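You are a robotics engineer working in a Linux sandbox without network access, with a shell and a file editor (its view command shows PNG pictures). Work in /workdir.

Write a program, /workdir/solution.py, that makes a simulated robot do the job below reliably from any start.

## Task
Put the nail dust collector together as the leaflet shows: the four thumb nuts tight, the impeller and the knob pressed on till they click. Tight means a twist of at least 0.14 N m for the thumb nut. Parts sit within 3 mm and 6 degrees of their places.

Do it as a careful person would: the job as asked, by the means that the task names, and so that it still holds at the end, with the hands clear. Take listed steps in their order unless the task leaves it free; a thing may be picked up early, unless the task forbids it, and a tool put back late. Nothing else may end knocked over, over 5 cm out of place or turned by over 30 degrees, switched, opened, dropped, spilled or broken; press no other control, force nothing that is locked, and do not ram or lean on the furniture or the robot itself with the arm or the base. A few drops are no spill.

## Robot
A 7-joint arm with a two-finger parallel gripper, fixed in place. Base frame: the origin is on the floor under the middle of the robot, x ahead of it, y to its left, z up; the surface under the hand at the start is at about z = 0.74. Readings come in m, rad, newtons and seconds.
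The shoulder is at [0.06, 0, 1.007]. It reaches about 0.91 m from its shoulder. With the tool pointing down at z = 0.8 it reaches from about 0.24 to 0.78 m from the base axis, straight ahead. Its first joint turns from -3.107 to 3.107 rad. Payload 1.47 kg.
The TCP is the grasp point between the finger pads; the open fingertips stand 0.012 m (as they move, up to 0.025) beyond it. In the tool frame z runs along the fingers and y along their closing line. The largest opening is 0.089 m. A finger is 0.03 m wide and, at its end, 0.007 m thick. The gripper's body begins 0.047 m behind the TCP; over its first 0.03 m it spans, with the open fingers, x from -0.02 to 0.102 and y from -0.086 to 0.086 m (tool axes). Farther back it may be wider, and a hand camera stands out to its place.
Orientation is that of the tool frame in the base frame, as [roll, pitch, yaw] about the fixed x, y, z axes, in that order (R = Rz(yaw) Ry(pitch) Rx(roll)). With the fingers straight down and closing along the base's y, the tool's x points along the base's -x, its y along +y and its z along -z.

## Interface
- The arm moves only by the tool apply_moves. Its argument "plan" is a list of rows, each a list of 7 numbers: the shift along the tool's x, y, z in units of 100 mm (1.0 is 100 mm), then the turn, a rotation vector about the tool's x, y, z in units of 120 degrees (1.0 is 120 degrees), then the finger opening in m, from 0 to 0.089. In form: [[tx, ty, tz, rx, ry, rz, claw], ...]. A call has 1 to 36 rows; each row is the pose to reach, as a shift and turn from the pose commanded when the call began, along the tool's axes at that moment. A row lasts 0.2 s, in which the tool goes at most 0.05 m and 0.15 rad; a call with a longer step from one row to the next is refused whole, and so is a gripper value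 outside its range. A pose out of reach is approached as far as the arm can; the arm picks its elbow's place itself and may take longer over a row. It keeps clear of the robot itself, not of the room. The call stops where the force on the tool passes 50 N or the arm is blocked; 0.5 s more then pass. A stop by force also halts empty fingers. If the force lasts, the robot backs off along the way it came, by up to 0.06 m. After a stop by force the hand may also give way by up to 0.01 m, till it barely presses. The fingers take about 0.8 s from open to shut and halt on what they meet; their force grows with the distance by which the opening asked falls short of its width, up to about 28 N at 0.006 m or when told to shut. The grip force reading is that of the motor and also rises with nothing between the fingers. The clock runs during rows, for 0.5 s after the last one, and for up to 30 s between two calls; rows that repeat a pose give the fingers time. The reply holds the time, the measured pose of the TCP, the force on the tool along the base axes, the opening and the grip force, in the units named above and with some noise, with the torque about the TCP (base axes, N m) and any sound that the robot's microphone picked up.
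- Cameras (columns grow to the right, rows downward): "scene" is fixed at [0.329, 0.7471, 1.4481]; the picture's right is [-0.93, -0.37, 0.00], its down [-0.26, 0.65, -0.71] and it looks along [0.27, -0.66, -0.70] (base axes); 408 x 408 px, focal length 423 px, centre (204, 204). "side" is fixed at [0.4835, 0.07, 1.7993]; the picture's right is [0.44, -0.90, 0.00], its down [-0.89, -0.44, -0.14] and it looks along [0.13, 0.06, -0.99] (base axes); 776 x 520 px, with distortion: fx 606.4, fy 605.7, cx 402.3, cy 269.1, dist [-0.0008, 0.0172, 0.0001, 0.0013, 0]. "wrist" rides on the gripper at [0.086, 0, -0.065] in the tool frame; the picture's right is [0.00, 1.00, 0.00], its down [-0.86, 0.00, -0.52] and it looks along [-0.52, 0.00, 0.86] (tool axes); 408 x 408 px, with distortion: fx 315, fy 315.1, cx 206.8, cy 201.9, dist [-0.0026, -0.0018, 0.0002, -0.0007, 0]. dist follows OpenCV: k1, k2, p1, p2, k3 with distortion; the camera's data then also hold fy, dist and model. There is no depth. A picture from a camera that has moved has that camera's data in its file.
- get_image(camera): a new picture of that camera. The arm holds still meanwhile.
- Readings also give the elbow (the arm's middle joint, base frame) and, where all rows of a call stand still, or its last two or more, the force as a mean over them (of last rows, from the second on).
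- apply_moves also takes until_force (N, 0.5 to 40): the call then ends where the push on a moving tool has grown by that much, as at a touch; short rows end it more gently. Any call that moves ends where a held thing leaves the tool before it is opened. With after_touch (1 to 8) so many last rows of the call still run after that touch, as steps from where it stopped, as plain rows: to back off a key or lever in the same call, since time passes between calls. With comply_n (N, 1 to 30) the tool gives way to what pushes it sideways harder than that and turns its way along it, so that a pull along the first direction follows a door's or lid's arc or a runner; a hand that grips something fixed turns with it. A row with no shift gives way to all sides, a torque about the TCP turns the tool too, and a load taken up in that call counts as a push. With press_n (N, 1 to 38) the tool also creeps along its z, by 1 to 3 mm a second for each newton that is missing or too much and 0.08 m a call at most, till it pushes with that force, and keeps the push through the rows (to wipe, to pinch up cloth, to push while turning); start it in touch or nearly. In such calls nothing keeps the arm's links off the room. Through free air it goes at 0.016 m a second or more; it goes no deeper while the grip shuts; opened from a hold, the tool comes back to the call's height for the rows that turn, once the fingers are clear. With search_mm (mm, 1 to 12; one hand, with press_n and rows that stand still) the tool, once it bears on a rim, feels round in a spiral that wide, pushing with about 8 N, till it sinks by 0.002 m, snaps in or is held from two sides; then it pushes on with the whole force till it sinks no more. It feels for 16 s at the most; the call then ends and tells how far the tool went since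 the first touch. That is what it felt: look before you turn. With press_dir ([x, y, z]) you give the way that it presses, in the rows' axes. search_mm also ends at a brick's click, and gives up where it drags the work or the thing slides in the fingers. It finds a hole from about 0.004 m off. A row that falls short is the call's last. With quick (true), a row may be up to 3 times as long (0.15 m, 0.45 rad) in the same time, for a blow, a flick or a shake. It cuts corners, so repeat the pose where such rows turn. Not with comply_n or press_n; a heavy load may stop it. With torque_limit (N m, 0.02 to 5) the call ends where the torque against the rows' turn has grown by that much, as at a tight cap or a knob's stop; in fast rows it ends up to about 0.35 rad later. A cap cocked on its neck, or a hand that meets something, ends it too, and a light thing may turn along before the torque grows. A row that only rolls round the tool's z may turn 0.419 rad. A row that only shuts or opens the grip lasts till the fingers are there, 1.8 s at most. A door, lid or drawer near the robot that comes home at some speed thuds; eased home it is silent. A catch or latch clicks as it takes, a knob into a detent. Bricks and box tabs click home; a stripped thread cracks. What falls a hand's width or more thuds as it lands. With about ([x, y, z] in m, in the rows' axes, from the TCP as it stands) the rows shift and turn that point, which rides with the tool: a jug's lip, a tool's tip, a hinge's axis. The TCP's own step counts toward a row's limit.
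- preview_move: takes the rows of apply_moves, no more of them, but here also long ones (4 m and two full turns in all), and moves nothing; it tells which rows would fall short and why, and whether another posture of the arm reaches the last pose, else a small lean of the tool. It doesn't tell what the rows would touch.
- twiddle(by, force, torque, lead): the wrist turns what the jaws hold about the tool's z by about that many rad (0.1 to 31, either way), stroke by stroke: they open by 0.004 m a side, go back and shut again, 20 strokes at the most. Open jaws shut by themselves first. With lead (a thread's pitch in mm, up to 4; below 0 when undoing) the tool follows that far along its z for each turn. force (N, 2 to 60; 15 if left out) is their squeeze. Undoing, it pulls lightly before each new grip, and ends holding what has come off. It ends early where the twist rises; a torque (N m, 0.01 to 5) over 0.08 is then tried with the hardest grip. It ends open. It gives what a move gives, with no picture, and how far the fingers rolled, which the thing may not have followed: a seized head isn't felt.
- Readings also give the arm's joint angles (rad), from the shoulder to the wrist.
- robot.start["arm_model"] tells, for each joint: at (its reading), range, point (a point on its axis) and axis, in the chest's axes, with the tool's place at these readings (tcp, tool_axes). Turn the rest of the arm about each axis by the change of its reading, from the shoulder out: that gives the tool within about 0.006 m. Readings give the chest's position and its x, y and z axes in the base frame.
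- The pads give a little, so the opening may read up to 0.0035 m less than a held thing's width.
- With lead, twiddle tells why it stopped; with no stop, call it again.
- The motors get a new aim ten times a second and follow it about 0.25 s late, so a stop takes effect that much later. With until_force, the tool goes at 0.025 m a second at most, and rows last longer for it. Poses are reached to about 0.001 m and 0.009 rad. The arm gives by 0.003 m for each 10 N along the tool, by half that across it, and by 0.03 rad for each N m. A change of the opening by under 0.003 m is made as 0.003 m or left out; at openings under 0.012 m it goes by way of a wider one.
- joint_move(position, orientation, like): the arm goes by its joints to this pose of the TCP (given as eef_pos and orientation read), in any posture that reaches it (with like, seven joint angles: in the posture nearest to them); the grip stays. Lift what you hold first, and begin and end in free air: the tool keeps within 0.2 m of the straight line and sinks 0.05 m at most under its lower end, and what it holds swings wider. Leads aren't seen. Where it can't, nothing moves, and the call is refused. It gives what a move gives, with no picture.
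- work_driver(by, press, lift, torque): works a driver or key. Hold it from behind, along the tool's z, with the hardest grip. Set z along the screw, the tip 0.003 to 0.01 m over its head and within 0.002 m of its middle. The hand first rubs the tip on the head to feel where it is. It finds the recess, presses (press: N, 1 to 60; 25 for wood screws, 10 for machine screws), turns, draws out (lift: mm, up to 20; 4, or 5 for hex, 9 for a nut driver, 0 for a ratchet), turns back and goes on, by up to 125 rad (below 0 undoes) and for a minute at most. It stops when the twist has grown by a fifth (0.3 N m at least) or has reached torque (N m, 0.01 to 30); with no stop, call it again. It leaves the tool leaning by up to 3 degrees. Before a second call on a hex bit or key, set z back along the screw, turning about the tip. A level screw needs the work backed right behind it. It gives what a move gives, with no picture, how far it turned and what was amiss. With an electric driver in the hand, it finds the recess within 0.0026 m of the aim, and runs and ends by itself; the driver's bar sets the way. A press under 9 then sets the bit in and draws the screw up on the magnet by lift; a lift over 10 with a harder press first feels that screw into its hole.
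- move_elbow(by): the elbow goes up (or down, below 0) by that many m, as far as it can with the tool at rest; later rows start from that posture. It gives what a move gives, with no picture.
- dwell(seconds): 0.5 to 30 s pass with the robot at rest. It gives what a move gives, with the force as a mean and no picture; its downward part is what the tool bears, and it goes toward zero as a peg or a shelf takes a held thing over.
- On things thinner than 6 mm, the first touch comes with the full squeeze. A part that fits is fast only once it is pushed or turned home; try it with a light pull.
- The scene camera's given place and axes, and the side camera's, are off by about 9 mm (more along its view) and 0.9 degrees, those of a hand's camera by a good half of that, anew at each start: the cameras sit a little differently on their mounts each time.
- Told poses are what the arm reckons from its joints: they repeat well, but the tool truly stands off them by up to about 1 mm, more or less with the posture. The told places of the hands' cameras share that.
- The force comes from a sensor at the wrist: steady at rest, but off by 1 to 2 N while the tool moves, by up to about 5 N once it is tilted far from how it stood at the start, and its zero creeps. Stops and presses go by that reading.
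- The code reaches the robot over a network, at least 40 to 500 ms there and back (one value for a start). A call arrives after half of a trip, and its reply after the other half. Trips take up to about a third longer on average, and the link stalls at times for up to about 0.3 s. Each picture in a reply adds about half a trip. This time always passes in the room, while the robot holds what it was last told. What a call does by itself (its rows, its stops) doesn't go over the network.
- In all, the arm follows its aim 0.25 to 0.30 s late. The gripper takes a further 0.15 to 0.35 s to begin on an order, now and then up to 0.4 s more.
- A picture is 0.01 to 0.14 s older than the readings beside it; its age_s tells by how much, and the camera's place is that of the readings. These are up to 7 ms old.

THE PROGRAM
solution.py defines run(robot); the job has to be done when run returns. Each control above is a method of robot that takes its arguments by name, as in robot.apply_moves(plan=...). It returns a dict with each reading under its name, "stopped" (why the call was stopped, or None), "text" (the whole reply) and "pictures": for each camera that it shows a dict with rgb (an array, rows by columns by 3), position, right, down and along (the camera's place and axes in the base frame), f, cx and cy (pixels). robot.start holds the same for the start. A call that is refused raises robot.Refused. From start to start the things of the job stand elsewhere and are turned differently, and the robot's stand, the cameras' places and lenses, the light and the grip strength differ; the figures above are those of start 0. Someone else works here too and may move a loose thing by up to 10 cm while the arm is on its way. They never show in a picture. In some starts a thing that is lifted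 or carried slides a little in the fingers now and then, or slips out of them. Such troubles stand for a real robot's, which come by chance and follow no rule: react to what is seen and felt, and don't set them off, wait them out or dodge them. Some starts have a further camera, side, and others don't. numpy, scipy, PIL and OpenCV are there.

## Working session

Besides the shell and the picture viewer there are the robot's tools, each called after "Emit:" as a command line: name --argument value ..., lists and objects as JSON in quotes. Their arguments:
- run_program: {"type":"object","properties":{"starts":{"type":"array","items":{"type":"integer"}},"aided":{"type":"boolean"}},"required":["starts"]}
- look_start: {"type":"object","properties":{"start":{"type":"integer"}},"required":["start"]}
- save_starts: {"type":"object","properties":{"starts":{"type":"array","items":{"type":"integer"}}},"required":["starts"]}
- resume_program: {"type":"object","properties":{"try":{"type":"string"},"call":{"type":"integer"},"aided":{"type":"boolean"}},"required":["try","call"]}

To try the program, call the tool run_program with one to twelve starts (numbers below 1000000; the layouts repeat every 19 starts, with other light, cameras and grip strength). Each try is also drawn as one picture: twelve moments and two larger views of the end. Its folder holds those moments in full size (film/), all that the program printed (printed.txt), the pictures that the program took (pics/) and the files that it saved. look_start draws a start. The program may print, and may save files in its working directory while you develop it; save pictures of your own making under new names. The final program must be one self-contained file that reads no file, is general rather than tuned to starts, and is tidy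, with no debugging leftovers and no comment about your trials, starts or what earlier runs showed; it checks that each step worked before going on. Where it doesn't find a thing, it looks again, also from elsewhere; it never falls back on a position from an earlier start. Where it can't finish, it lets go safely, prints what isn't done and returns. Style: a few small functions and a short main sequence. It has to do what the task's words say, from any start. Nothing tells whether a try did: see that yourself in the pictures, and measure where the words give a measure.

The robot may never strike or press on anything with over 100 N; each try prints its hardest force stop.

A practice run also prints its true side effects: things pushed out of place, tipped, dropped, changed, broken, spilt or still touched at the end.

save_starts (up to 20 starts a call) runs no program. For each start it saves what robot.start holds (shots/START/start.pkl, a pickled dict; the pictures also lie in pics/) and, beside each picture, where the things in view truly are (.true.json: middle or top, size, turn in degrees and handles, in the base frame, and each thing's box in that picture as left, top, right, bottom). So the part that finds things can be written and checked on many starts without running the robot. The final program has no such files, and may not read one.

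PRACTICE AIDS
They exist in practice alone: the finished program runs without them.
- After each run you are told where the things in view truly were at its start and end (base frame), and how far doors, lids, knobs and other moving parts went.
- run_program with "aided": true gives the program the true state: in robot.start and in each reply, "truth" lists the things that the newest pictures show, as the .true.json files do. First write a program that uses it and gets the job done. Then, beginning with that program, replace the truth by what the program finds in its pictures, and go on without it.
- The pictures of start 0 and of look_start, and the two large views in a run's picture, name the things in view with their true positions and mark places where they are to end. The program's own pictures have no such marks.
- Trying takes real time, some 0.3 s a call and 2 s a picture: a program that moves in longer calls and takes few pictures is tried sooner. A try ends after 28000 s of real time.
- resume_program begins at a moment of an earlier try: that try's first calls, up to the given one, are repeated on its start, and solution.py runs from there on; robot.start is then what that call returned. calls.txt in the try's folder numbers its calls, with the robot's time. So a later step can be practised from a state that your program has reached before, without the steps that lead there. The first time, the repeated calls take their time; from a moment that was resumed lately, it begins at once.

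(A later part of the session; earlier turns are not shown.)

```bash
cd /workdir; cat src/a_geometry.py src/b_parts.py src/c_hand.py
```

```text
"""Assembles the nail dust collector: sleeves, fan frame, thumb nuts, impeller, cover, filter, grille, knob."""
from copy import copy
from dataclasses import dataclass
from functools import lru_cache
from itertools import product

import cv2
import numpy as np
from scipy.optimize import least_squares
from scipy.spatial.transform import Rotation

MM = 0.001
DEG = np.pi / 180
UP = np.array([0.0, 0.0, 1.0])
FINGERS_DOWN = np.diag([1.0, -1.0, -1.0, 1.0])
inverse = np.linalg.inv
norm = np.linalg.norm


class Trouble(Exception):
    """A step did not go as planned."""


# ---------------------------------------------------------------- poses

def pose(xyz=(0, 0, 0), yaw=0.0, lean=0.0):
    """A 4 x 4 pose whose x axis has the given heading and is raised by lean."""
    result = np.eye(4)
    result[:3, :3] = Rotation.from_euler("ZY", [yaw, -lean]).as_matrix()
    result[:3, 3] = xyz
    return result


def nudge(step):
    """The pose of a shift and a rotation vector."""
    result = pose(step[:3])
    result[:3, :3] = Rotation.from_rotvec(step[3:]).as_matrix()
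    return result


def gap(start, end):
    """The shift and rotation vector from one pose to another, in the axes of the first."""
    between = inverse(start) @ end
    return np.r_[between[:3, 3], Rotation.from_matrix(between[:3, :3]).as_rotvec()]


def raised(where, height):
    return pose((0, 0, height)) @ where


def levelled(where, height):
    return pose((*where[:2, 3], height), heading(where))


def apply(where, points):
    return points @ where[:3, :3].T + where[:3, 3]


def heading(where):
    return np.arctan2(where[1, 0], where[0, 0])


def tilt(where):
    return np.arccos(min(1.0, abs(where[2, 2])))


def wrap(angle, period=2 * np.pi):
    return (angle + period / 2) % period - period / 2


def unit(vector):
    return vector / np.maximum(norm(vector, axis=-1, keepdims=True), 1e-9)



# ---------------------------------------------------------------- shapes

@dataclass
class Prism:
    """An upright cylinder (half is its radius) or box (half its two sides), in mm."""
    half: tuple
    low: float = -np.inf
    high: float = np.inf
    at: tuple = (0, 0)

    def distance(self, points):
        u, v, z = points[..., 0] - self.at[0], points[..., 1] - self.at[1], points[..., 2]
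        if len(self.half) == 1:
            side = np.hypot(u, v) - self.half[0]
        else:
            side = np.maximum(abs(u) - self.half[0], abs(v) - self.half[1])
        return np.maximum(side, np.maximum(self.low - z, z - self.high))

    def rims(self, face):
        """Points round both rims, and the way out at each; an open end has its rim at 0 or at face."""
        if len(self.half) == 1:
            angles = np.linspace(0, 2 * np.pi, int(12 + 2.4 * self.half[0]), endpoint=False)
            out = np.c_[np.cos(angles), np.sin(angles)]
            plan = out * self.half
        else:
            plan, out = [], []
            for axis, sign in product((0, 1), (-1, 1)):
                for along in np.linspace(-1, 1, int(self.half[1 - axis] / 3) + 2):
                    out.append(np.roll([sign, 0], axis))
                    plan.append(np.roll([sign, along], axis) * self.half)
        levels = np.nan_to_num([self.low, self.high], neginf=0, posinf=face)
        points = np.vstack([np.c_[np.add(plan, self.at), np.full(len(plan), z)] for z in levels])
        return points, np.tile(np.c_[out, np.zeros(len(out))], (2, 1))


class Hole(Prism):
    """A prism that is cut out of those before it."""


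class Bulk(Prism):
    """A prism that stands for something without plain edges."""


class Rounded(Prism):
    """A prism whose upper rim is plain only where it faces away from the camera."""


@dataclass
class Tint:
    """A colour and its spread: logarithms of red to green, of blue to green and of green, less the board's."""
    middle: tuple
    spread: tuple

    def likeness(self, tones):
        return np.exp(-0.5 * (((tones - np.float32(self.middle)) / np.float32(self.spread)) ** 2).sum(axis=-1))


class Shape:
    """A body of prisms, with points on its hull and on its sharp level edges."""

    def __init__(self, prisms):
        self.prisms, self.face = prisms, prisms[0].high * MM
        rims = [(type(prism), *prism.rims(prisms[0].high)) for prism in prisms]
        self.hull = np.vstack([points for sort, points, _ in rims if sort is not Hole]) * MM
        self.height, self.radius = self.hull[:, 2].max(), norm(self.hull[:, :2], axis=1).max()
        points, out, facing = map(np.vstack, zip(*((points, out, out * (sort is Rounded) * (points[:, 2:] > 0))
                                                   for sort, points, out in rims if sort is not Bulk)))
        filled = sum(self.distance((points + 0.2 * (a * out + b * UP)) * MM) < 0 for a, b in product((-1, 1), (-1, 1)))
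        sharp = filled % 2 == 1
        self.edges, self.tangents, self.facing = points[sharp] * MM, np.cross(UP, out[sharp]), facing[sharp]

    def distance(self, points):
        """How far points lie outside the body."""
        points, result = points / MM, np.inf
        for prism in self.prisms:
            own = prism.distance(points)
            result = np.maximum(result, -own) if type(prism) is Hole else np.minimum(result, own)
        return result * MM


@dataclass
class Hold:
    """Where a part can be gripped: the fingers' lowest place (mm), their heading and the width between them.

    inset scales how far from the pads' edge the part is taken; play is how much wider the fingers open."""
    place: tuple
    turn: float
    width: float
    cost: float = 0.0
    inset: float = 1.0
    play: float = 9.0

    @property
    def opening(self):
        return (self.width + self.play) * MM


def pinches(width, levels, turn=0.0):
    """Holds across a small part: low and central, or for tight places narrow, higher up and at the pads' edges."""
    askew = 4 * abs(np.sin(2 * turn))
    return [Hold((0, 0, levels[0]), turn, width, askew)] + [
        Hold((0, 0, level), turn, width, askew + 5 + 3 * rank + 4 * abs(inset - 1), inset, 4.5)
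        for rank, level in enumerate(levels) for inset in (1.0, 0.5, 1.5, 0.15, 1.85)]


class Kind(Shape):
    """One kind of part, with its frame in its foot. It looks the same after a turn by period (0: any).

    It is lifted by its holds and may be dragged by its handles."""

    def __init__(self, name, count, tint, period, prisms, holds=(), handles=()):
        super().__init__(prisms)
        self.name, self.count, self.tint, self.period, self.upright = name, count, tint, period, self
        self.holds, self.handles = holds, [*holds, *handles]
        scatter = np.random.default_rng(0).normal(np.resize(self.edges, (2000, 3)), 2 * MM)
        self.core = scatter[self.distance(scatter) < -MM]


class Toppled(Kind):
    """A round part that has gone over towards x by a quarter turn from the way it stood before.

    swing holds the hand's lean (degrees) before and after tipping it back, and the inset of that hold."""

    def __init__(self, before, period, swing):
        self.name, self.upright, self.before, self.period, self.swing = before.name, before.upright, before, period, swing
        self.height = np.ptp(before.hull[:, 0])
        self.roll = pose((-before.height / 2, 0, self.height / 2), lean=-np.pi / 2)
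        self.hull, self.edges, self.core = (apply(self.roll, points) for points in (before.hull, before.edges, before.core))
        self.tangents, self.facing = before.tangents @ self.roll[:3, :3].T, before.facing
        self.radius, levels = norm(self.hull[:, :2], axis=1).max(), (1.8, 0.42 * self.height / MM)
        self.holds = self.handles = [hold for turn in np.arange(0, (period or 0.02) - 0.01, 22.5 * DEG) for hold in
                                     pinches(np.ptp(self.hull @ pose(yaw=turn)[:3, 1]) / MM, levels, turn)]

    def distance(self, points):
        return self.before.distance(apply(inverse(self.roll), points))


@dataclass(eq=False)
class Part:
    kind: Shape
    pose: np.ndarray

    @property
    def middle(self):
        return apply(self.pose, UP * self.kind.height / 2)

    @property
    def hull(self):
        return apply(self.pose, self.kind.hull)

    def distance(self, points):
        return self.kind.distance(apply(inverse(self.pose), points))

    def clearance(self, others):
        """The narrowest gap to any of the others."""
        own = self.hull
        low, high = own.min(axis=0) - 20 * MM, own.max(axis=0) + 20 * MM
        near = [other for other in others if all((other.hull.max(axis=0) > low) & (other.hull.min(axis=0) < high))]
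        return min([20 * MM] + [min(self.distance(other.hull).min(), other.distance(own).min()) for other in near])


# ---------------------------------------------------------------- the parts (x to the right, y to the back)

CORNERS = [(u * 41.25, v * 41.25) for u, v in ((-1, 1), (1, -1), (1, 1), (-1, -1))]
FAN, SPINDLE = (-18, 0), (70, -30)
BOARD_THICKNESS, BOARD_HALF = 8 * MM, (0.28, 0.5)
STUDS = [(FAN[0] + u, v) for u, v in CORNERS]
COPPER = Tint((0.42, 0.0, 0.1), (0.12, 0.08, 0.8))


def pin(low, high, at=(0, 0)):
    return [Bulk((2.7,), low, high - 1.5, at), Prism((1.8,), high - 3, high, at)]


BASE = Kind("base", 1, Tint((0.16, 0.14, 0.15), (0.06, 0.06, 0.35)), 2 * np.pi, [
    Prism((88.2, 73.2), 17, 20.2), Bulk((89.5, 74.5), 0, 18.5), Prism((91.2, 76.2), 12, 17.1),
    Prism((94.5, 79.5), 1.5, 11), Prism((15.7, 34.7), 21, 33.6, (66, 0)), *sum((pin(20, 68, at) for at in STUDS), [])])
SLEEVE = Kind("sleeve", 4, Tint((-0.5, 0.6, -0.2), (0.25, 0.2, 0.8)), 0, [
    Prism((7.7,), 0, 12), Hole((3.3,))], pinches(16, (1.8, 7)))
FRAME = Kind("fan frame", 1, Tint((0.15, 0.12, -1.1), (0.1, 0.1, 0.5)), np.pi / 2, [
    Prism((46,), 0, 25), *(Prism((7.2,), 0, 25, at) for at in CORNERS),
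    *(Bulk((5,), 0, 25, (0.84 * u, 0.84 * v)) for u, v in CORNERS), Hole((42.8,)),
    *(Hole((3.3,), at=at) for at in CORNERS), Bulk((43, 2), 0, 3), Bulk((2, 43), 0, 3), Bulk((16,), 0, 4),
    Prism((15.3,), 0, 7.5), *pin(7.5, 19)],
    [Hold((0, 0, 9), turn * DEG, 5) for turn in range(0, 90, 15)],
    [Hold((43.2, 0, 7), side * np.pi / 2, 6) for side in (-1, 1)])
NUT = Kind("thumb nut", 4, Tint((0.4, -0.9, 0.0), (0.2, 0.45, 1.0)), 0, [
    Prism((11.1,), 3.2, 12), Prism((7,), 0, 12), Hole((3.1,))], pinches(23, (2.2, 7)))
IMPELLER = Kind("impeller", 1, Tint((0.82, -0.28, -0.1), (0.17, 0.15, 0.8)), 0, [
    Bulk((40,), 0.5, 14), Rounded((16,), 0, 26)], [Hold((0, 0, 16.5), 0, 32)])
COVER = Kind("cover", 1, Tint((0.17, 0.08, 0.65), (0.06, 0.05, 0.3)), 2 * np.pi, [
    Prism((94.8, 79.8), 0, 91.6), Hole((61.8, 61.8), low=63, at=FAN),
    Hole((52.6, 52.6), high=63, at=FAN), Hole((92, 77), high=61), *pin(91, 102.5, SPINDLE)],
    [Hold((u, v, 68), turn + flip, width, cost) for flip in (0, np.pi) for u, v, turn, width, cost in (
        (69.5, 0, np.pi / 2, 51, 0), (-87.5, 0, np.pi / 2, 15, 3), (0, 71, 0, 18, 1), (0, -71, 0, 18, 1))],
    [Hold((u, side * v, 82), turn + flip, width) for flip in (0, np.pi) for side in (-1, 1) for u, v, turn, width in (
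        (69.5, 45, np.pi / 2, 51), (-87.5, 45, np.pi / 2, 15), (27, 71, 0, 18), (-63, 71, 0, 18))])
FILTER = Kind("filter", 1, Tint((-0.15, 0.3, -0.5), (0.15, 0.1, 0.6)), np.pi, [
    Prism((60.9, 60.9), 0.4, 19.7), *(Hole((27.1, 57.1), at=(u, 0)) for u in (-30.1, 30.1)), Bulk((58, 58), 0, 7)],
    [Hold((0, 0, 9), np.pi / 2, 6), *(Hold((30, 59, 9), flip, 4, 20) for flip in (0, np.pi))])
GRILLE = Kind("grille", 1, COPPER, np.pi, [
    Prism((60.7, 60.7), 3, 5.6), *(Hole((26.3, 55.3), at=(u, 0)) for u in (-29.1, 29.1)), Bulk((56, 56), 0, 5),
    *(Prism((56, 1.8), 4, 5.6, (0, v)) for v in (-24, 24)), Bulk((3, 16), 5, 20)], [Hold((0, 0, 7.6), np.pi / 2, 6)])
KNOB = Kind("knob", 1, COPPER, 0, [
    Prism((11.1,), 10, 16.8), Bulk((11.9,), 0, 15.5), Prism((11.9,), 0, 1), Hole((3.5,), high=9)], pinches(24, (3, 9)))
KINDS = [BASE, COVER, FILTER, GRILLE, FRAME, IMPELLER, SLEEVE, NUT, KNOB]
LYING = [Toppled(SLEEVE, np.pi, (0, 55, 0.4)), Toppled(NUT, 2 * np.pi, (0, 55, 0.4)),
         Toppled(KNOB, 2 * np.pi, (0, 55, 0.4)), Toppled(IMPELLER, 2 * np.pi, (13, 63, 2.0))]
UPTURNED_NUT, UPTURNED_KNOB, UPTURNED_IMPELLER = (Toppled(kind, 0, (-15, 63, 1.0)) for kind in LYING[1:])
TOPPLED = LYING + [UPTURNED_NUT, UPTURNED_KNOB, UPTURNED_IMPELLER]


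# ---------------------------------------------------------------- the robot's build

SHOULDER = np.array([0.06, 0.0, 1.007])
UPPER_ARM, FOREARM = 0.2977, 0.3512
WIDE_OPEN = 0.089
PAD = 15 * MM
LENS, SIGHT = np.array([0.086, 0.0, -0.065]), np.array([-0.517, 0.0, 0.856])

# Points on the outline of an open fingertip as the hand camera sees it, and the way out at each (tool frame, mm).
OUTLINE = np.array([*((x, 44.5, 10.9, 0, -1, 0) for x in range(-10, 11, 4)),
                    *((16.2, y, 9.8, 1, 0, 1) for y in (48.0, 48.7, 49.4, 50.1)),
                    *((16.2, 51.4, z, 0, 1, 0) for z in (1, 3, 5, 7))])


def fingertip(opening):
    """How far the fingertips stand beyond the TCP."""
    return np.interp(opening, [0, 0.016, 0.03, 0.05, 0.07, 0.089], [24.2, 25.1, 24.9, 22.7, 18.8, 12.3]) * MM


def fingers(opening):
    """Boxes round both fingers and their knuckles, in the tool's frame."""
    tip = fingertip(opening) / MM
    return [Prism((wide, thick / 2), tip - back, tip - front, (0, side * (opening / MM + thick) / 2))
            for side in (-1, 1) for wide, thick, front, back in ((15, 7, 0, 7.2), (15, 13.5, 7.2, 44), (18, 41, 44, 95))]


@lru_cache
def hand(opening):
    return Shape(fingers(opening) + [Prism((22, 55), -77, -47), Prism((37, 55), -150, -77),
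                                     Prism((9, 20), -150, -95, (-46, 0)), Prism((28, 20), -105, -47, (88, 0))])


def grip_pose(hold, lean):
    """The tool in the part's frame; a leaning tool grips with the low corners of its fingertips."""
    inward = hold.inset * min(PAD, 1.7 * MM / max(np.sin(lean), 1e-6))
    place = np.multiply(hold.place, MM) + UP * inward * abs(np.sin(lean))
    return pose(place, hold.turn, lean) @ FINGERS_DOWN @ pose((PAD - inward, 0, -fingertip(hold.width * MM)))


def azimuth(point):
    return np.arctan2(point[1] - SHOULDER[1], point[0] - SHOULDER[0])


HOME = pose((0.45, 0.15, 1.03), azimuth((0.45, 0.15))) @ FINGERS_DOWN


def posture(tool):
    """Joint angles for a tool pose with the elbow up, and the reach that is left over."""
    along = tool[:3, 2]
    flange = tool[:3, 3] - 0.247 * along - SHOULDER
    forearm = unit(flange)
    for _ in range(8):
        outward = unit(forearm - (forearm @ along) * along)
        wrist = flange - 0.076 * outward
        swing = np.arctan2(wrist[1], wrist[0])
        bend = np.arccos(np.clip((wrist @ wrist - UPPER_ARM ** 2 - FOREARM ** 2) / (2 * UPPER_ARM * FOREARM), -1, 1))
        lift = np.arctan2(norm(wrist[:2]), wrist[2]) - 0.1773
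        lift -= np.arctan2(FOREARM * np.sin(bend), UPPER_ARM + FOREARM * np.cos(bend))
        forearm = pose(yaw=swing, lean=np.pi / 2 - lift - bend - 0.4)[:3, 0]
    across, hinge = pose(yaw=swing)[:3, 1], np.cross(forearm, along)
    joints = [swing, lift, 0.0, bend + 0.4,
              np.arctan2(np.cross(across, hinge) @ forearm, across @ hinge),
              np.arccos(np.clip(forearm @ along, -1, 1)),
              np.arctan2(np.cross(outward, tool[:3, 0]) @ along, outward @ tool[:3, 0])]
    return np.array(joints), UPPER_ARM + FOREARM - norm(wrist)


def reachable(tool, spare=8 * MM):
    """Whether the arm gets there well clear of its limits and of a stretched wrist."""
    joints, left = posture(tool)
    return left > spare and joints[3] < 2.72 and abs(joints[4]) < 1.9 and joints[5] > 0.3 and abs(joints[6]) < 2.7
```

```bash
cd /workdir; cat src/d_vision.py src/e_arm.py
```

```text
# ---------------------------------------------------------------- seeing

CELL = 2 * MM


class View:
    """A picture with its camera; mount corrects the camera's given place."""

    def __init__(self, picture, mount=np.eye(4), tool=None, opening=0.0):
        self.told = pose(picture["position"])
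        self.told[:3, :3] = Rotation.from_matrix(np.c_[picture["right"], picture["down"], picture["along"]]).as_matrix()
        self.camera, self.tool = self.told @ mount, tool
        self.focus = np.array([picture["f"], picture.get("fy", picture["f"])])
        self.centre = np.array([picture["cx"], picture["cy"]])
        self.dist = picture.get("dist", np.zeros(5))
        rgb = cv2.GaussianBlur(picture["rgb"].astype(np.float32), (0, 0), 0.6)
        red, green, blue = np.log(rgb + 4).transpose(2, 0, 1)
        self.tones = np.dstack([red - green, blue - green, green])
        self.slopes = [cv2.Scharr(rgb, -1, *way) / 32 for way in ((1, 0), (0, 1))]
        self.clear = np.ones(rgb.shape[:2], np.float32)
        if tool is not None:
            self.clear = self.without([apply(tool, box.rims(0)[0] * MM) for box in fingers(opening)]).clear

    def without(self, hulls):
        """The view with these bodies blanked out."""
        view, clear = copy(self), self.clear.copy()
        for hull in hulls:
            cv2.fillConvexPoly(clear, cv2.convexHull(self.project(hull).round().astype(np.int32)), 0)
        view.clear = cv2.erode(clear, np.ones((7, 7)), borderValue=0)
        return view

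    def project(self, points):
        local = apply(inverse(self.camera), points)
        flat = np.clip(local[..., :2] / np.maximum(local[..., 2:], 0.01), -1.5, 1.5)
        k1, k2, p1, p2 = self.dist[:4]
        square = (flat ** 2).sum(axis=-1, keepdims=True)
        scale = 1 + k1 * square + k2 * square ** 2 + 2 * (flat @ [[p2], [p1]])
        return (flat * scale + square * [p2, p1]) * self.focus + self.centre

    def sees(self, points, parts):
        """Which points lie in the picture with no finger and no part before them."""
        seen = sample(self.clear, self.project(points)[None])[0] > 0.9
        steps = np.r_[0.8, 1.6, np.arange(3, 30, 2), np.arange(30, 140, 4)] * MM
        rays = points[:, None] + unit(self.camera[:3, 3] - points)[:, None] * steps[:, None]
        for part in parts:
            near = (norm(rays - part.middle, axis=-1) < part.kind.radius + part.kind.height / 2) & seen[:, None]
            inside = np.zeros_like(near)
            inside[near] = part.distance(rays[near]) < -0.1 * MM
            seen &= ~inside.any(axis=1)
        return seen


def sample(image, pixels):
    return cv2.remap(image, pixels.astype(np.float32), None, cv2.INTER_LINEAR)


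def edge_strips(part, view, others, motions, reach):
    """Across each visible edge point: how edge-like the picture is, and how far each motion shifts the point."""
    points, tangents = apply(part.pose, part.kind.edges), part.kind.tangents @ part.pose[:3, :3].T
    plain = ((points - view.camera[:3, 3]) @ part.pose[:3, :3] * part.kind.facing).sum(axis=1) >= 0
    seen = plain & view.sees(points, [part] + others)
    points, tangents = points[seen], tangents[seen]
    if not len(points):
        return np.zeros((0, len(reach))), np.zeros((0, len(motions)))
    pixels = view.project(points)
    along = unit(view.project(points + tangents * MM) - pixels)
    across = along[:, ::-1] * (1, -1)
    shifts = [((view.project(apply(motion, points)) - pixels) * across).sum(axis=1) for motion in motions]
    strips = pixels[:, None] + across[:, None] * reach[:, None]
    slopes = np.stack([sum(sample(slope, strips + along[:, None] * k) for k in (-1.5, 0, 1.5)) / 3
                       for slope in view.slopes], axis=-1)
    strength = norm(np.einsum("nsck,nk->nsc", slopes, across), axis=2)
    strength -= norm(np.einsum("nsck,nk->nsc", slopes, along), axis=2)
    return np.maximum(strength, 0) * sample(view.clear, strips), np.transpose(shifts)


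def edge_peaks(strength, reach):
    """Where in the strips the edges lie, to a fraction of a pixel, and how much each counts."""
    before, after = np.roll(strength, 1, axis=1), np.roll(strength, -1, axis=1)
    peak = (strength > before) & (strength >= after) & (strength > 1.2)
    places = reach + 0.25 * (after - before) / np.maximum(2 * strength - before - after, 1e-9)
    return places, peak * strength / (strength + 3)


def fit(part, views, others, spread, axes=np.eye(4)):
    """Lays the part's edges on those in the views and tells which share of them was met.

    spread is how far the part may be off along and about the given axes, in mm and degrees."""
    frame = pose(part.middle) @ pose(-axes[:3, 3]) @ axes
    spread = np.multiply(spread, [MM] * 3 + [DEG] * 3)
    start, state, reach = part.pose, np.zeros(6), np.arange(-30, 30.1, 0.5)
    draws = np.random.default_rng(0).normal(size=(1500, 6))

    def motion(amounts):
        return frame @ nudge(amounts * spread) @ inverse(frame)

    for scale in (1.0, 0.3, 0.0):
        small = [motion(state + 0.01 * step) @ inverse(motion(state)) for step in np.eye(6)]
        strength, shifts = map(np.vstack, zip(*(edge_strips(part, view, others, small, reach) for view in views)))
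        if len(shifts) < 10:
            part.pose = start
            return 0.0
        shifts, rows = shifts * 100, np.arange(len(shifts))
        places, weights = edge_peaks(strength, reach)
        if scale:
            blur = max(0.8, 0.25 * scale * np.median(norm(shifts, axis=1)))
            near = np.max([np.roll(weights, k, axis=1) * np.exp(-k * k / (8 * blur ** 2)) for k in range(-16, 17)], axis=0)
            trials = draws * scale
            columns = np.clip((trials @ shifts.T - reach[0]) * 2 + 0.5, 0, len(reach) - 1).astype(int)
            step = trials[np.argmax(near[rows, columns].mean(axis=1) - 0.004 * ((state + trials) ** 2).sum(axis=1))]
        else:
            step = np.zeros(6)
            for blur in (1.5, 1.5, 1.0, 1.0, 0.7, 0.7, 0.7):
                near = weights * np.exp(-0.5 * ((places - (shifts @ step)[:, None]) / blur) ** 2)
                pull = shifts.T * near.max(axis=1)
                step = np.linalg.solve(pull @ shifts + np.eye(6), pull @ places[rows, near.argmax(axis=1)] - state)
        state = state + step
        part.pose = motion(state) @ start
    return np.mean(near.max(axis=1) > 0.15)


def table_map(centre, half, cell):
    """A grid of points at the centre's height."""
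    x, y = np.meshgrid(*(np.arange(-size, size + cell / 2, cell) for size in half), indexing="ij")
    return np.dstack([x, y, 0 * x]) + centre


def find_board(views, centre, half):
    """Two opposite corners of the green board, and its tones."""
    grid, cells, tones = table_map(centre, half, 5 * MM), [], []
    for view in views:
        pixels = view.project(grid)
        tone, seen = sample(view.tones, pixels), sample(view.clear, pixels) > 0.9
        green = cv2.medianBlur(-tone[..., :2].mean(axis=2), 5)
        mask = seen & (green > 0.075) & (green < 0.25) & (abs(tone[..., 0] - tone[..., 1] + 0.06) < 0.2)
        mask = cv2.morphologyEx(mask.astype(np.uint8), cv2.MORPH_OPEN, np.ones((5, 5))) > 0
        cells.append(grid[mask])
        tones.append(tone[mask])
    cells = np.vstack(cells)
    if len(cells) < 500:
        raise Trouble("the work board is not in sight")
    cells = cells[np.all(abs(cells - np.median(cells, axis=0))[:, :2] < BOARD_HALF, axis=1)]
    return np.percentile(cells, [0.3, 99.7], axis=0), np.median(np.vstack(tones), axis=0)


@lru_cache(maxsize=None)
def template(kind, yaw):
    """A grid in the plane of the kind's upper face, and weights: above 0 on that face, below 0 just beside it."""
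    patch = table_map(UP * kind.face, [np.ceil(kind.radius / CELL + 5) * CELL] * 2, CELL)
    turned = apply(pose(yaw=-yaw), patch)
    face = (kind.distance(turned - UP * MM) < 0) & (kind.distance(turned + UP * MM) > 0)
    border = (cv2.dilate(face.astype(np.uint8), np.ones((9, 9))) > 0) & ~face
    return patch, face / face.sum() - 0.6 * border / border.sum()


def likely_poses(kind, views, board_tones, centre, half, count):
    """The level poses at which the kind's colour fills its upper face and ends there, with their scores."""
    grid, likeness, seen, found = table_map(centre, half, CELL), 0, 0, []
    for view in views:
        pixels = view.project(grid + UP * kind.face)
        clear = sample(view.clear, pixels)
        likeness, seen = likeness + clear * kind.tint.likeness(sample(view.tones, pixels) - board_tones), seen + clear
    likeness = (likeness / (seen + 0.01)).astype(np.float32)
    for yaw in np.arange(0, kind.period or 0.01, 5 * DEG):
        score = cv2.filter2D(likeness, -1, template(kind, yaw)[1], borderType=0)
        peaks = np.argwhere((score == cv2.dilate(score, np.ones((9, 9)))) & (score > 0.08))
        found += [(score[i, j], pose(grid[i, j], yaw)) for i, j in peaks]
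    return distinct(kind, found, count)


@lru_cache(maxsize=None)
def probes(kind):
    """Points that show the kind's colour and points beside them that do not, with weights above and below 0."""
    if kind is IMPELLER:
        blades = [(radius, (z - 7) / 32, z) for radius in (22, 30, 38) for z in (1, 7, 13)]
        hub, gaps = list(product([15], (0, 0.5), (1, 24))), [(30, 0.5, 7), *product([38, 46], (0.4, 0.6), [7]), (46, 0, 7)]
        points = [apply(pose(yaw=(blade + share) * 2 * np.pi / 7), np.array([radius, 0, z]) * MM)
                  for radius, share, z in blades + hub + gaps for blade in range(7)]
        return np.array(points), np.repeat([1, -1.5], [7 * len(blades + hub), 7 * len(gaps)])
    patch, weights = template(kind, 0.0)
    picks = np.random.default_rng(0).choice(weights.size, 300, p=abs(weights.ravel()) / abs(weights).sum())
    return patch.reshape(-1, 3)[picks], np.sign(weights.ravel()[picks])


def sloping_pose(kind, views, board_tones, where):
    """The pose near a given one, at any slope, at which the kind's colour fills its outline best."""
    (points, weights), random = probes(kind), np.random.default_rng(0)
    maps = [(view.clear * kind.tint.likeness(view.tones - board_tones)).astype(np.float32) for view in views]
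    face, steps = where @ pose(UP * kind.face), np.zeros((1, 6))
    for scale in 0.72 ** np.arange(11):
        steps = random.choice(steps, 1200) + scale * random.normal(0, (0.01, 0.01, 0.02, 0.3, 0.3, 0.2), (1200, 6))
        moved = (points - UP * kind.face) @ Rotation.from_rotvec(-steps[:, 3:]).as_matrix() + steps[:, None, :3]
        scores = sum(sample(cv2.GaussianBlur(likeness, (0, 0), 5 * scale), view.project(apply(face, moved))) @ weights
                     for likeness, view in zip(maps, views))
        steps = steps[np.argsort(-scores)[:30]]
    return face @ nudge(steps[0]) @ pose(-UP * kind.face)


def distinct(kind, scored, count):
    """The best of the scored poses that differ clearly from one another."""
    kept = []
    for score, where in sorted(scored, key=lambda entry: -entry[0]):
        if len(kept) < count and not any(norm(step[:3]) < 15 * MM and abs(wrap(step[5], kind.period or 1)) < 20 * DEG
                                         for step in (gap(other, where) for _, other in kept)):
            kept.append((score, where))
    return kept


def recognise(kind, views, others, board_tones, centre, half):
    """The parts of a kind that lie about the centre, the surest first."""
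    found, loose = [], 1 if kind.period else 0
    for colour, where in likely_poses(kind, views, board_tones, centre, half, kind.count + 3):
        part = Part(kind, where)
        if all(other.distance(where[:3, 3] + 3 * MM * UP) > 0 for other in others):
            found.append((fit(part, views, others, (3, 3, 0.7, 1.5 * loose, 1.5 * loose, 3 * loose)) + colour / 2, part))
    sure = []
    for score, part in sorted(found, key=lambda entry: -entry[0]):
        if score > 0.8 and all(norm(part.middle - other.middle) > 1.5 * kind.radius for other in sure):
            sure.append(part)
    return sure


def unexplained(kind, views, others):
    """The views without the known parts that have much the same colour as this kind."""
    hulls = [part.hull for part in others if kind.tint.likeness(np.float32(part.kind.upright.tint.middle)) > 0.1]
    return [view.without(hulls) for view in views]


def colouring(part, views, others, board_tones):
    """How much of the part's colour the views show just inside its edges."""
    points = apply(part.pose, part.kind.core)
    tones = [sample(view.tones, view.project(points)[None])[0][view.sees(points, others)] for view in views]
    return part.kind.upright.tint.likeness(np.vstack(tones) - board_tones).sum() / (sum(map(len, tones)) + 1)


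def overhangs(part, board):
    return np.any((part.hull < board[0])[:, :2] | (part.hull > board[1])[:, :2])


def rests(part, others, board):
    """Whether the part could lie there: on the table, the board or another part, and not deep inside one."""
    foot, room = part.hull[:, 2].min() - board[0, 2], part.clearance(others)
    on_table = foot > -BOARD_THICKNESS * overhangs(part, board) - 4 * MM and abs(part.middle - board.mean(axis=0))[0] < 0.22
    return on_table and (foot < 3 * MM or room < 4 * MM) and room > -np.clip(part.kind.radius / 4, 3 * MM, 10 * MM)


def settle(part, views, others, board):
    """Moves a small fallen part on to the surface that lies within a few mm of its foot, and fits it again there."""
    foot, rises = np.r_[part.middle[:2], part.hull[:, 2].min()], np.arange(5, -5, -0.2) * MM
    plumb = foot + rises[:, None] * UP
    solid = np.any([plumb[:, 2] < board[0, 2] - BOARD_THICKNESS] + [other.distance(plumb) < 0 for other in others], axis=0)
    if solid.any() and not solid[0]:
        part.pose = raised(part.pose, rises[solid.argmax()])
        fit(part, views, others, (1, 1, 0.1, 0, 0, 2 if part.kind.period else 0))


def leaning(kind, middle, yaw, lean):
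    return Part(kind, pose(middle, yaw, lean) @ pose(-UP * kind.height / 2))


def attitudes(kind, views, board_tones, where):
    """Ways in which a part may lie where its colour was seen, each with the spread that is left open."""
    ways, middle, found = [kind] + [way for way in TOPPLED if way.upright is kind], apply(where, 0.85 * kind.face * UP), []
    if kind.period:
        starts = [where @ nudge([0, 0, 0, x, y, 0]) for x, y in ((0, 0), (1, 0), (-1, 0), (0, 1), (0, -1))]
        return [(Part(kind, where), (2, 2, 3, 2, 2, 2))] + [
            (Part(kind, sloping_pose(kind, views, board_tones, start)), (2, 2, 3, 4, 4, 4)) for start in starts]
    if kind is not IMPELLER:
        return [(leaning(way, middle, yaw * DEG, lean * DEG), (2, 2, 3, give, give, 12 if way.period else give))
                for way in ways for lean, give in ((0, 0), (0, 8), (28, 8), (-28, 8))
                for yaw in range(0, 360 if lean or way.period else 1, 30)]
    for yaw, lean in np.multiply([(0, 0), (0, 180), *product((0, 90, 180, 270), [110])], DEG):
        part = Part(kind, sloping_pose(kind, views, board_tones, leaning(kind, middle, yaw, lean).pose))
        x, y, z = part.pose[:3, 2]
        quarters = round(np.arccos(z) / (np.pi / 2))
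        lean = quarters * np.pi / 2 - np.arccos(z)
        found.append((leaning(ways[quarters], part.middle, np.arctan2(y, x), lean * (abs(lean) > 6 * DEG)), (1, 1, 1, 0, 0, 0)))
    return found


def recognise_fallen(kind, views, others, board, board_tones, guess):
    """The part near a guessed pose as seen from two sides, at any height and whichever way up; None if there is none."""
    plain, patches, found = unexplained(kind, views, others), [], [(0.72, None)]
    for level in board[0, 2] + np.arange(-16, 105, 4) * MM:
        patches += likely_poses(kind, plain, board_tones, np.r_[guess[:2, 3], level], [kind.radius + 0.07] * 2, 2)
    ways = [way for _, where in distinct(kind, patches, 2) for way in attitudes(kind, plain, board_tones, where)]
    for part, spread in [(Part(kind, guess), (2, 2, 3, 0, 0, 0))] * (kind is not IMPELLER) + ways:
        share = fit(part, views, others, spread)
        if rests(part, others, board) and colouring(part, views, others, board_tones) > 0.22:
            found.append((share - 0.01 * spread[3] + 0.08 * (part.kind in TOPPLED), part))
    return max(found, key=lambda entry: entry[0])[1]


def sight_marks(views, board_tones, centre, half):
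    """The tops of the sleeves and nuts: their rough places, and each one's pixel in each view."""
    marks, sightings = [], []
    for view, kind in product(views, (SLEEVE, NUT)):
        for part in recognise(kind, [view], [], board_tones, centre, half):
            top = apply(part.pose, UP * kind.face)
            if all(norm(mark - top[:2]) > 15 * MM for mark in marks):
                marks.append(top[:2])
            sightings.append((view, np.argmin(norm(marks - top[:2], axis=1)), kind.face, view.project(top)))
    return marks, sightings


def sight_fingertips(views):
    """The middle of each open fingertip's dark outline, as a point and as the pixel where it is seen."""
    view, sightings = views[0], []
    slopes = np.mean([np.dstack(np.gradient(view.tones[..., 2])[::-1]) for view in views], axis=0)
    for side in (-1, 1):
        points, out = (apply(view.tool, rows * (1, side, 1) * MM) for rows in (OUTLINE[:, :3], OUTLINE[:, 3:]))
        pixels = view.project(points)
        across = unit(view.project(points + out - view.tool[:3, 3]) - pixels)
        for reach in (30, 1.5):
            shifts = np.array(list(product(np.linspace(-reach, reach, 61), repeat=2)))
            pixels = pixels + shifts[np.argmax((sample(slopes, pixels + shifts[:, None]) * across).sum(axis=(1, 2)))]
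        sightings.append((points.mean(axis=0), view.project(points.mean(axis=0)) + (pixels - view.project(points))[0]))
    return sightings


def calibrate(views, marks, sightings, height):
    """The camera's mount, the fingers' offset from the told TCP and the board's height on which all sightings agree."""
    def errors(state, tips, scale):
        places, offset = state[9:].reshape(-1, 2), views[0].tool[:3, :2] @ state[6:8]
        for view in views:
            view.camera = view.told @ nudge(state[:6])
        misses = [view.project(np.r_[places[mark], state[8] + face]) - pixel for view, mark, face, pixel in sightings]
        return np.r_[np.arcsinh(np.ravel(misses) / scale), state[3:6] * 20, state[6:8] / MM, (state[8] - height) * 50,
                     np.ravel([views[0].project(point + offset) - pixel for point, pixel in tips]) * 10]

    state = np.r_[np.zeros(8), height, np.ravel(marks)]
    for scale in (3.0, 0.5, 0.5):
        result = least_squares(errors, state, x_scale=MM, args=(sight_fingertips(views), scale))
        state = result.x
    if len(sightings) < len(marks) + 10 or np.median(abs(result.fun)) > 1.5:
        raise Trouble("the hand camera's place could not be measured")
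    return nudge(state[:6]), pose((*state[6:8], 0)), state[8]


# ---------------------------------------------------------------- moving

def line(start, end, stride, turn=0.09):
    """Evenly spaced poses on the straight way."""
    step = gap(start, end)
    count = int(max(norm(step[:3]) / stride, norm(step[3:]) / turn)) + 1
    return [start @ nudge(step * share) for share in np.arange(1, count + 1) / count]


def route(start, *legs):
    """Poses along straight legs, each given by its end and its stride."""
    poses = [start]
    for end, stride in legs:
        poses += line(poses[-1], end, stride)
    return poses[1:]


def slant(tool):
    """What is left of a tool pose without its place and heading."""
    return inverse(pose(tool[:3, 3], heading(tool))) @ tool


def arc(start, end):
    """Poses on a way round the shoulder that starts and ends gently and keeps the camera off the robot's side."""
    def polar(tool):
        swing = azimuth(tool[:3, 3])
        return np.array([swing, norm((tool[:3, 3] - SHOULDER)[:2]), tool[2, 3], wrap(heading(tool) - swing)])

    first, change, turn = polar(start), polar(end) - polar(start), gap(slant(start), slant(end))
    count = int(max(norm(change[:3]) / 0.028, (abs(change[0] + change[3]) + norm(turn)) / 0.09)) + 2
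    poses = []
    for share in (1 - np.cos(np.linspace(0, np.pi, count + 1)[1:])) / 2:
        swing, radius, height, yaw = first + share * change
        place = [SHOULDER[0] + radius * np.cos(swing), SHOULDER[1] + radius * np.sin(swing), height]
        poses.append(pose(place, swing + yaw) @ slant(start) @ nudge(turn * share))
    return poses


def passage(start, end):
    """An arc with the tool's slant changed on the way, first or last, whichever suits the arm best."""
    stops = [here @ inverse(slant(here)) @ slant(there) for here, there in ((start, end), (end, start))]
    ways = [arc(start, end)] + [arc(start, stop) + arc(stop, end) for stop in stops]
    return min(ways, key=lambda way: sum(not reachable(tool, 0) for tool in way))


class Arm:
    """The robot's controls in terms of tool poses, and its latest readings."""

    def __init__(self, robot):
        self.robot, self.opening, self.sounds, self.snags = robot, WIDE_OPEN, "", []
        self.mount, self.offset = np.eye(4), np.eye(4)
        self.note(robot.start)

    def note(self, reply):
        told = nudge(np.r_[reply["eef_pos"], Rotation.from_euler("xyz", reply["orientation"]).as_rotvec()])
        self.tool = self.aim = told @ self.offset
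        self.joints, self.width, self.stopped = reply["joint angles"], reply["gripper_width"], reply["stopped"]
        self.listen(reply)

    def listen(self, reply):
        self.sounds += str(reply.get("heard") or "")

    def follow(self, poses, **options):
        """Runs through the poses; False if that was stopped on the way.

        Rows count from the pose last commanded, which is reckoned along and drawn towards the measured one."""
        back = inverse(self.offset)
        while poses:
            turns = np.cumsum([norm(gap(*pair)[3:]) for pair in zip([self.aim] + poses, poses[:36])])
            start, batch, poses = self.aim, poses[:sum(turns < 3.1)], poses[sum(turns < 3.1):]
            steps = [gap(start @ back, goal @ back) / np.repeat([0.1, 120 * DEG], 3) for goal in batch]
            self.note(self.robot.apply_moves(plan=[[*map(float, step), self.opening] for step in steps], **options))
            if self.stopped:
                return False
            if "torque_limit" in options:
                self.aim = batch[-1]
            elif "press_n" not in options:
                trust = min(0.3 + norm(gap(start, batch[-1])[:3]) / 0.15, 1.0)
                self.aim = batch[-1] @ nudge(gap(batch[-1], self.tool) * np.repeat([trust, 0.3], 3))
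        return True

    def glide(self, poses):
        """Runs through poses in free air."""
        if not self.follow(poses):
            raise Trouble(f"the arm was stopped: {self.stopped}")
        if norm(gap(self.tool, poses[-1])[:3]) > 6 * MM:
            raise Trouble("a place was out of reach")

    def rise(self, height):
        if not self.follow(line(self.aim, raised(self.aim, height), 5 * MM)):
            raise Trouble(f"the arm was stopped: {self.stopped}")

    def feel(self, force, *legs):
        """Moves along straight legs and tells whether something was touched."""
        return not self.follow(route(self.aim, *legs), until_force=force)

    def approach(self, *legs, slack=1.5 * MM):
        """Moves along straight legs on which nothing should be in the way."""
        if self.feel(5, *legs) and norm(gap(self.tool, legs[-1][0])[:3]) > slack:
            self.balk("something is in the hand's way")

    def balk(self, reason):
        """Gives up at this pose and remembers it, so that another is tried next."""
        self.snags.append(self.tool)
        raise Trouble(reason)

    def grip(self, opening):
        self.opening = float(np.clip(opening, 0, WIDE_OPEN))
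        if not self.follow([self.aim]):
            self.follow([self.aim])

    def bear_down(self, force, rows=10):
        """Pushes straight down and gives way sideways."""
        self.follow([self.aim] * rows, press_n=force, press_dir=(-UP @ self.aim[:3, :3]).tolist(), comply_n=2)

    @property
    def contorted(self):
        return abs(self.joints[2]) > 1.0 or abs(self.joints[4]) > 2.3 or self.joints[5] < 0

    def unfold(self):
        """Goes by the joints to the home pose, with the elbow up and the camera away from the robot."""
        angles = Rotation.from_matrix(HOME[:3, :3]).as_euler("xyz")
        self.note(self.robot.joint_move(position=HOME[:3, 3].tolist(), orientation=angles.tolist(),
                                        like=posture(HOME)[0].tolist()))

    def look(self):
        reply = self.robot.get_image(camera="wrist")
        self.listen(reply)
        return View(reply["pictures"]["wrist"], self.mount, self.tool, self.width)
```

```bash
cd /workdir; cat src/f_plan.py src/g_job.py
```

```text
# ---------------------------------------------------------------- planning

LEANS = np.array([0, 10, 18, 25, 32, 39, 46, 53]) * DEG


def alike(kind, where):
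    """All poses in which a part stands just as it does in the given one."""
    return [where @ pose(yaw=yaw) for yaw in np.arange(0, 2 * np.pi - 0.01, kind.period or 15 * DEG)]


def overhead(tool, ceiling, below=0.0):
    """The tool raised so far that the fingers, and what hangs below the TCP, pass over the ceiling."""
    return raised(tool, max(0.0, ceiling + max(below, 0.03) - tool[2, 3]))


def rate(bench, tool, opening, part=None, below=0.0):
    """How good a tool pose is for gripping or letting go of the part; -inf if it is out of reach or too tight."""
    if not (reachable(tool) and reachable(overhead(tool, bench.ceiling(), below), 4 * MM)):
        return -np.inf
    obstacles, room = bench.others(part) + [bench.slab], []
    for height in (0.8, 5, 25):
        body = Part(hand(opening), raised(tool, height * MM))
        room.append(min(body.clearance(obstacles), body.hull[:, 2].min() - bench.centre[2] + BOARD_THICKNESS))
        if room[-1] < MM:
            return -np.inf
    joints, left = posture(tool)
    snags = sum(norm((snag - tool)[:2, 3]) < 6 * MM and norm(gap(snag, tool)[3:]) < 20 * DEG for snag in bench.arm.snags)
    return (min(*room[1:], 6 * MM) / MM + min(left, 30 * MM) / (8 * MM) + 3 * min(joints[5], 0.7)
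            - 0.4 * abs(joints[6]) - 8 * snags)


def plan_grip(bench, part, seats, cost=lambda where: 0.0):
    """The best way to take a part and to put it on one of the seats: (grip, hold, its pose now, its pose then).

    With no seats it is only to be dragged."""
    best, best_score = None, -np.inf
    for hold, lean in product(part.kind.holds if seats else part.kind.handles, np.r_[LEANS, -LEANS[1:3]]):
        bonus = -hold.cost - max(lean, -3 * lean) / (5 * DEG)
        if bonus + 24 < best_score:
            continue
        grip = grip_pose(hold, lean)

        def merit(where):
            return rate(bench, where @ grip, hold.opening, part, grip[2, 3] if seats else 0.0)

        now = max(alike(part.kind, part.pose), key=merit)
        if bonus + merit(now) + 12 > best_score:
            then = max([where for seat in seats for where in alike(part.kind, seat)] or [now],
                       key=lambda where: merit(where) - cost(where))
            if (score := merit(now) + merit(then) - cost(then) + bonus) > best_score:
                best, best_score = (grip, hold, now, then), score
    return best


def plan_strokes(seat, others):
    """A grip on a nut and the longest falling row of headings through which the hand can turn it."""
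    hold, plans = NUT.holds[0], []
    yaws = azimuth(seat[:3, 3]) + np.arange(150, -151, -5) * DEG
    for lean in LEANS:
        grip, run = grip_pose(hold, lean), []
        for yaw in yaws:
            tool = pose(seat[:3, 3], yaw) @ grip
            free = reachable(tool) and Part(hand(hold.opening), tool).clearance(others) > MM
            run = (run + [yaw])[-31:] if free else []
            plans.append((len(run) - lean / (4 * DEG) - 0.1 * abs(yaw - yaws[45]), grip, run))
    _, grip, run = max(plans, key=lambda plan: plan[0] if len(plan[2]) > 6 else -np.inf)
    if len(run) <= 6:
        raise Trouble("there is no room to turn the thumb nut")
    return grip, run[0], run[-1]


def free_spots(kind, board, others, count):
    """Poses on the board with room round them, near the robot; so many for each heading."""
    low, high = board
    spots = [pose(place, yaw) for place in table_map((low + high) / 2, (high - low)[:2] / 2, 20 * MM).reshape(-1, 3)
             for yaw in np.arange(0, kind.period or 0.01, 30 * DEG) - np.pi / 2]
    spots.sort(key=lambda spot: abs(norm((spot[:3, 3] - SHOULDER)[:2]) - 0.55))
    found = []
    for room in (18 * MM, 9 * MM, 3 * MM):
        for part in (Part(kind, spot) for spot in spots):
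            if sum(abs(wrap(heading(other) - heading(part.pose))) < 0.01 for other in found) < count:
                if not overhangs(part, board) and part.clearance(others) > room:
                    found.append(part.pose)
        if found:
            break
    return found


def viewpoints(target, distance, ceiling, yaws=(0, 30, -30, 60, -60), leans=(25, 12, 0, 35, 45)):
    """Tool poses from which the hand camera looks at the target."""
    for lean, yaw in product(leans, yaws):
        tool = pose(target, azimuth(target) + yaw * DEG, lean * DEG) @ FINGERS_DOWN @ pose(-LENS - SIGHT * distance)
        tool = overhead(tool, ceiling)
        if reachable(tool):
            yield tool


# ---------------------------------------------------------------- the workplace

TABLE, TABLE_HALF = np.array([0.65, 0.15, 0.745]), (0.45, 0.75)
OUTLOOKS = (((0, 30, -30), 0.0), ((50, 30, 0), -0.13), ((-50, -30, 0), 0.1))


class Bench:
    """The arm, and what is known of the board and the parts on it."""

    def __init__(self, robot):
        self.arm = Arm(robot)
        self.loose, self.built = [], []
        self.held = self.grip = self.width = self.board = self.slab = self.tones = None

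    @property
    def centre(self):
        return self.board.mean(axis=0)

    @property
    def holding(self):
        """Whether the part that was gripped is still between the fingers."""
        return self.held is not None and self.arm.width > 0.55 * self.width

    def others(self, part=None):
        return [other for other in self.built + self.loose if other is not part]

    def member(self, kind):
        return next((part for part in self.built if part.kind is kind), None)

    def missing(self, kind):
        return kind.count - sum(part.kind.upright is kind for part in self.others() + [self.held] if part)

    def ceiling(self):
        """The height above which the way is free, even if the cover has not been found."""
        top = max([self.centre[2] + 10 * MM] + [other.hull[:, 2].max() for other in self.others()])
        return top + self.missing(COVER) * COVER.height + 12 * MM

    def above(self, tool):
        foot = apply(tool @ inverse(self.grip), self.held.kind.hull)[:, 2].min() if self.held else tool[2, 3]
        return overhead(tool, self.ceiling(), tool[2, 3] - foot)

    def go_home(self):
        start = self.above(self.arm.aim)
        self.arm.follow(line(self.arm.aim, start, 6 * MM) + passage(start, HOME))
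        if self.arm.contorted:
            self.arm.unfold()

    def travel(self, goal):
        """Goes up, over everything and carefully down to the goal."""
        if self.arm.contorted and not self.held:
            self.go_home()
        start, end = self.above(self.arm.aim), self.above(goal)
        self.arm.glide(line(self.arm.aim, start, 15 * MM) + passage(start, end))
        if end[2, 3] > goal[2, 3] + MM:
            self.arm.approach((goal, 5 * MM))

    def view_from(self, tool):
        self.arm.opening = WIDE_OPEN
        self.travel(tool)
        return self.arm.look()

    def view_of(self, target, distance, **choices):
        """A picture of the target, as a list that is empty where the arm can't look at it."""
        def hidden(tool):
            ray = np.linspace(target + 10 * MM * UP, apply(tool, LENS), 40)[3:]
            return any(other.kind is COVER and other.distance(ray).min() < 10 * MM for other in self.others())

        tools = sorted(viewpoints(target, distance, self.ceiling(), **choices), key=hidden)
        return [self.view_from(tool) for tool in tools[:1]]

    def overview(self, yaws, shift):
        return [view for side in (-0.26, 0.0, 0.28)
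                for view in self.view_of(self.centre + (shift, side, 0), 0.44, yaws=yaws)]


def get_ready(bench):
    """Finds the board, measures how the hand camera sits and finds the parts."""
    arm, bench.loose, bench.built = bench.arm, [], []
    arm.mount = arm.offset = np.eye(4)
    bench.board, _ = find_board([View(picture) for name, picture in arm.robot.start["pictures"].items()
                                 if name != "wrist"], TABLE, TABLE_HALF)
    arm.unfold()
    views = bench.overview(*OUTLOOKS[0])
    bench.board, bench.tones = find_board(views, bench.centre, BOARD_HALF)
    middle = np.r_[np.median(sight_marks(views, bench.tones, bench.centre, BOARD_HALF)[0], axis=0), bench.centre[2]]
    for yaw in (130, 60, -60, -130):
        views += bench.view_of(middle, 0.29, yaws=[yaw, 0.8 * yaw], leans=(10, 0, 20, 30))
    marks, sightings = sight_marks(views, bench.tones, bench.centre, BOARD_HALF)
    arm.mount, arm.offset, level = calibrate(views, marks, sightings, bench.centre[2])
    arm.tool = arm.aim = arm.tool @ arm.offset
    bench.board, _ = find_board(views, np.r_[bench.centre[:2], level], BOARD_HALF)
    outline = Prism(tuple(np.ptp(bench.board, axis=0)[:2] / (2 * MM) + 4), -BOARD_THICKNESS / MM, 0)
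    bench.slab = Part(Shape([outline]), pose(bench.centre))
    if not find_assembly(bench, views):
        take_stock(bench)
    for kind in KINDS[1:]:
        bench.loose += recognise(kind, views, bench.others(), bench.tones, bench.centre, BOARD_HALF)[:kind.count]


def take_stock(bench):
    """Checks where the assembly is, unless something lies on it, and forgets the parts that have gone from their places."""
    for outlook in OUTLOOKS:
        if find_assembly(bench, views := bench.overview(*outlook)):
            break
    if not bench.built:
        raise Trouble("the base was not found")
    bench.loose = [part for part in bench.loose if fit(part, views, bench.built, (1, 1, 0.3, 0, 0, 0.5)) > 0.65]


def search(bench, kind):
    """Looks from more and more sides for missing parts, going to each patch of their colour that is not accounted for."""
    for outlook in OUTLOOKS:
        views = unexplained(kind, bench.overview(*outlook), bench.others()) if bench.missing(kind) else []
        patches = [patch for view in views for patch in
                   likely_poses(kind, [view], bench.tones, bench.centre + (0.04, 0, 0), (0.25, 0.62), kind.count + 1)]
        for _, where in distinct(kind, patches, bench.missing(kind) + 2):
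            inspect(bench, kind, where)


def inspect(bench, kind, guess):
    """Looks for a missing part near a guessed pose, from two sides."""
    views, across = [], pose(yaw=azimuth(guess[:3, 3]))[:3, 1]
    for side in (-1, 1) if bench.missing(kind) else ():
        views += bench.view_of(guess[:3, 3] + 0.04 * side * across, 0.2 + kind.radius,
                               yaws=np.multiply((50, 25, 0, 80, 110), side), leans=(12, 25, 0, 35, 45))
    if len(views) == 2 and (part := recognise_fallen(kind, views, bench.others(), bench.board, bench.tones, guess)):
        if kind.radius < 20 * MM:
            settle(part, views, bench.others() + [bench.slab], bench.board)
        bench.loose.append(part)


def find_assembly(bench, views):
    """Finds the base, or the cover once that is on it."""
    anchor = bench.member(COVER) or bench.member(BASE)
    if anchor and track(bench, anchor, views, (2, 6, 15)) > 0.6:
        return True
    kind, level = (anchor.kind, anchor.pose[2, 3]) if anchor else (BASE, bench.centre[2])
    for part in recognise(kind, views, [], bench.tones, np.r_[bench.centre[:2], level], BOARD_HALF)[:1]:
        if anchor:
            shift_assembly(bench, anchor, part.pose)
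        else:
            bench.built = [Part(BASE, levelled(part.pose, level))]
        return True
    return False


def shift_assembly(bench, member, where):
    """Moves the assembly over the board so that one of its parts is at the given pose."""
    motion = levelled(where, member.pose[2, 3]) @ inverse(member.pose)
    for part in bench.built:
        part.pose = motion @ part.pose


def track(bench, member, views, doubts=(1, 5)):
    """Measures a part of the assembly and moves the rest along with it; tells how well it was seen."""
    hiding, best, where = bench.others(member) + ([bench.held] if bench.held else []), 0.0, member.pose
    for doubt in doubts:
        seen = Part(member.kind, member.pose)
        if (share := fit(seen, views, hiding, (doubt, doubt, 0.4, 0, 0, 0.4 * doubt))) > best + 0.2:
            best, where = share, seen.pose
    if best > 0.4:
        shift_assembly(bench, member, where)
    return best
```

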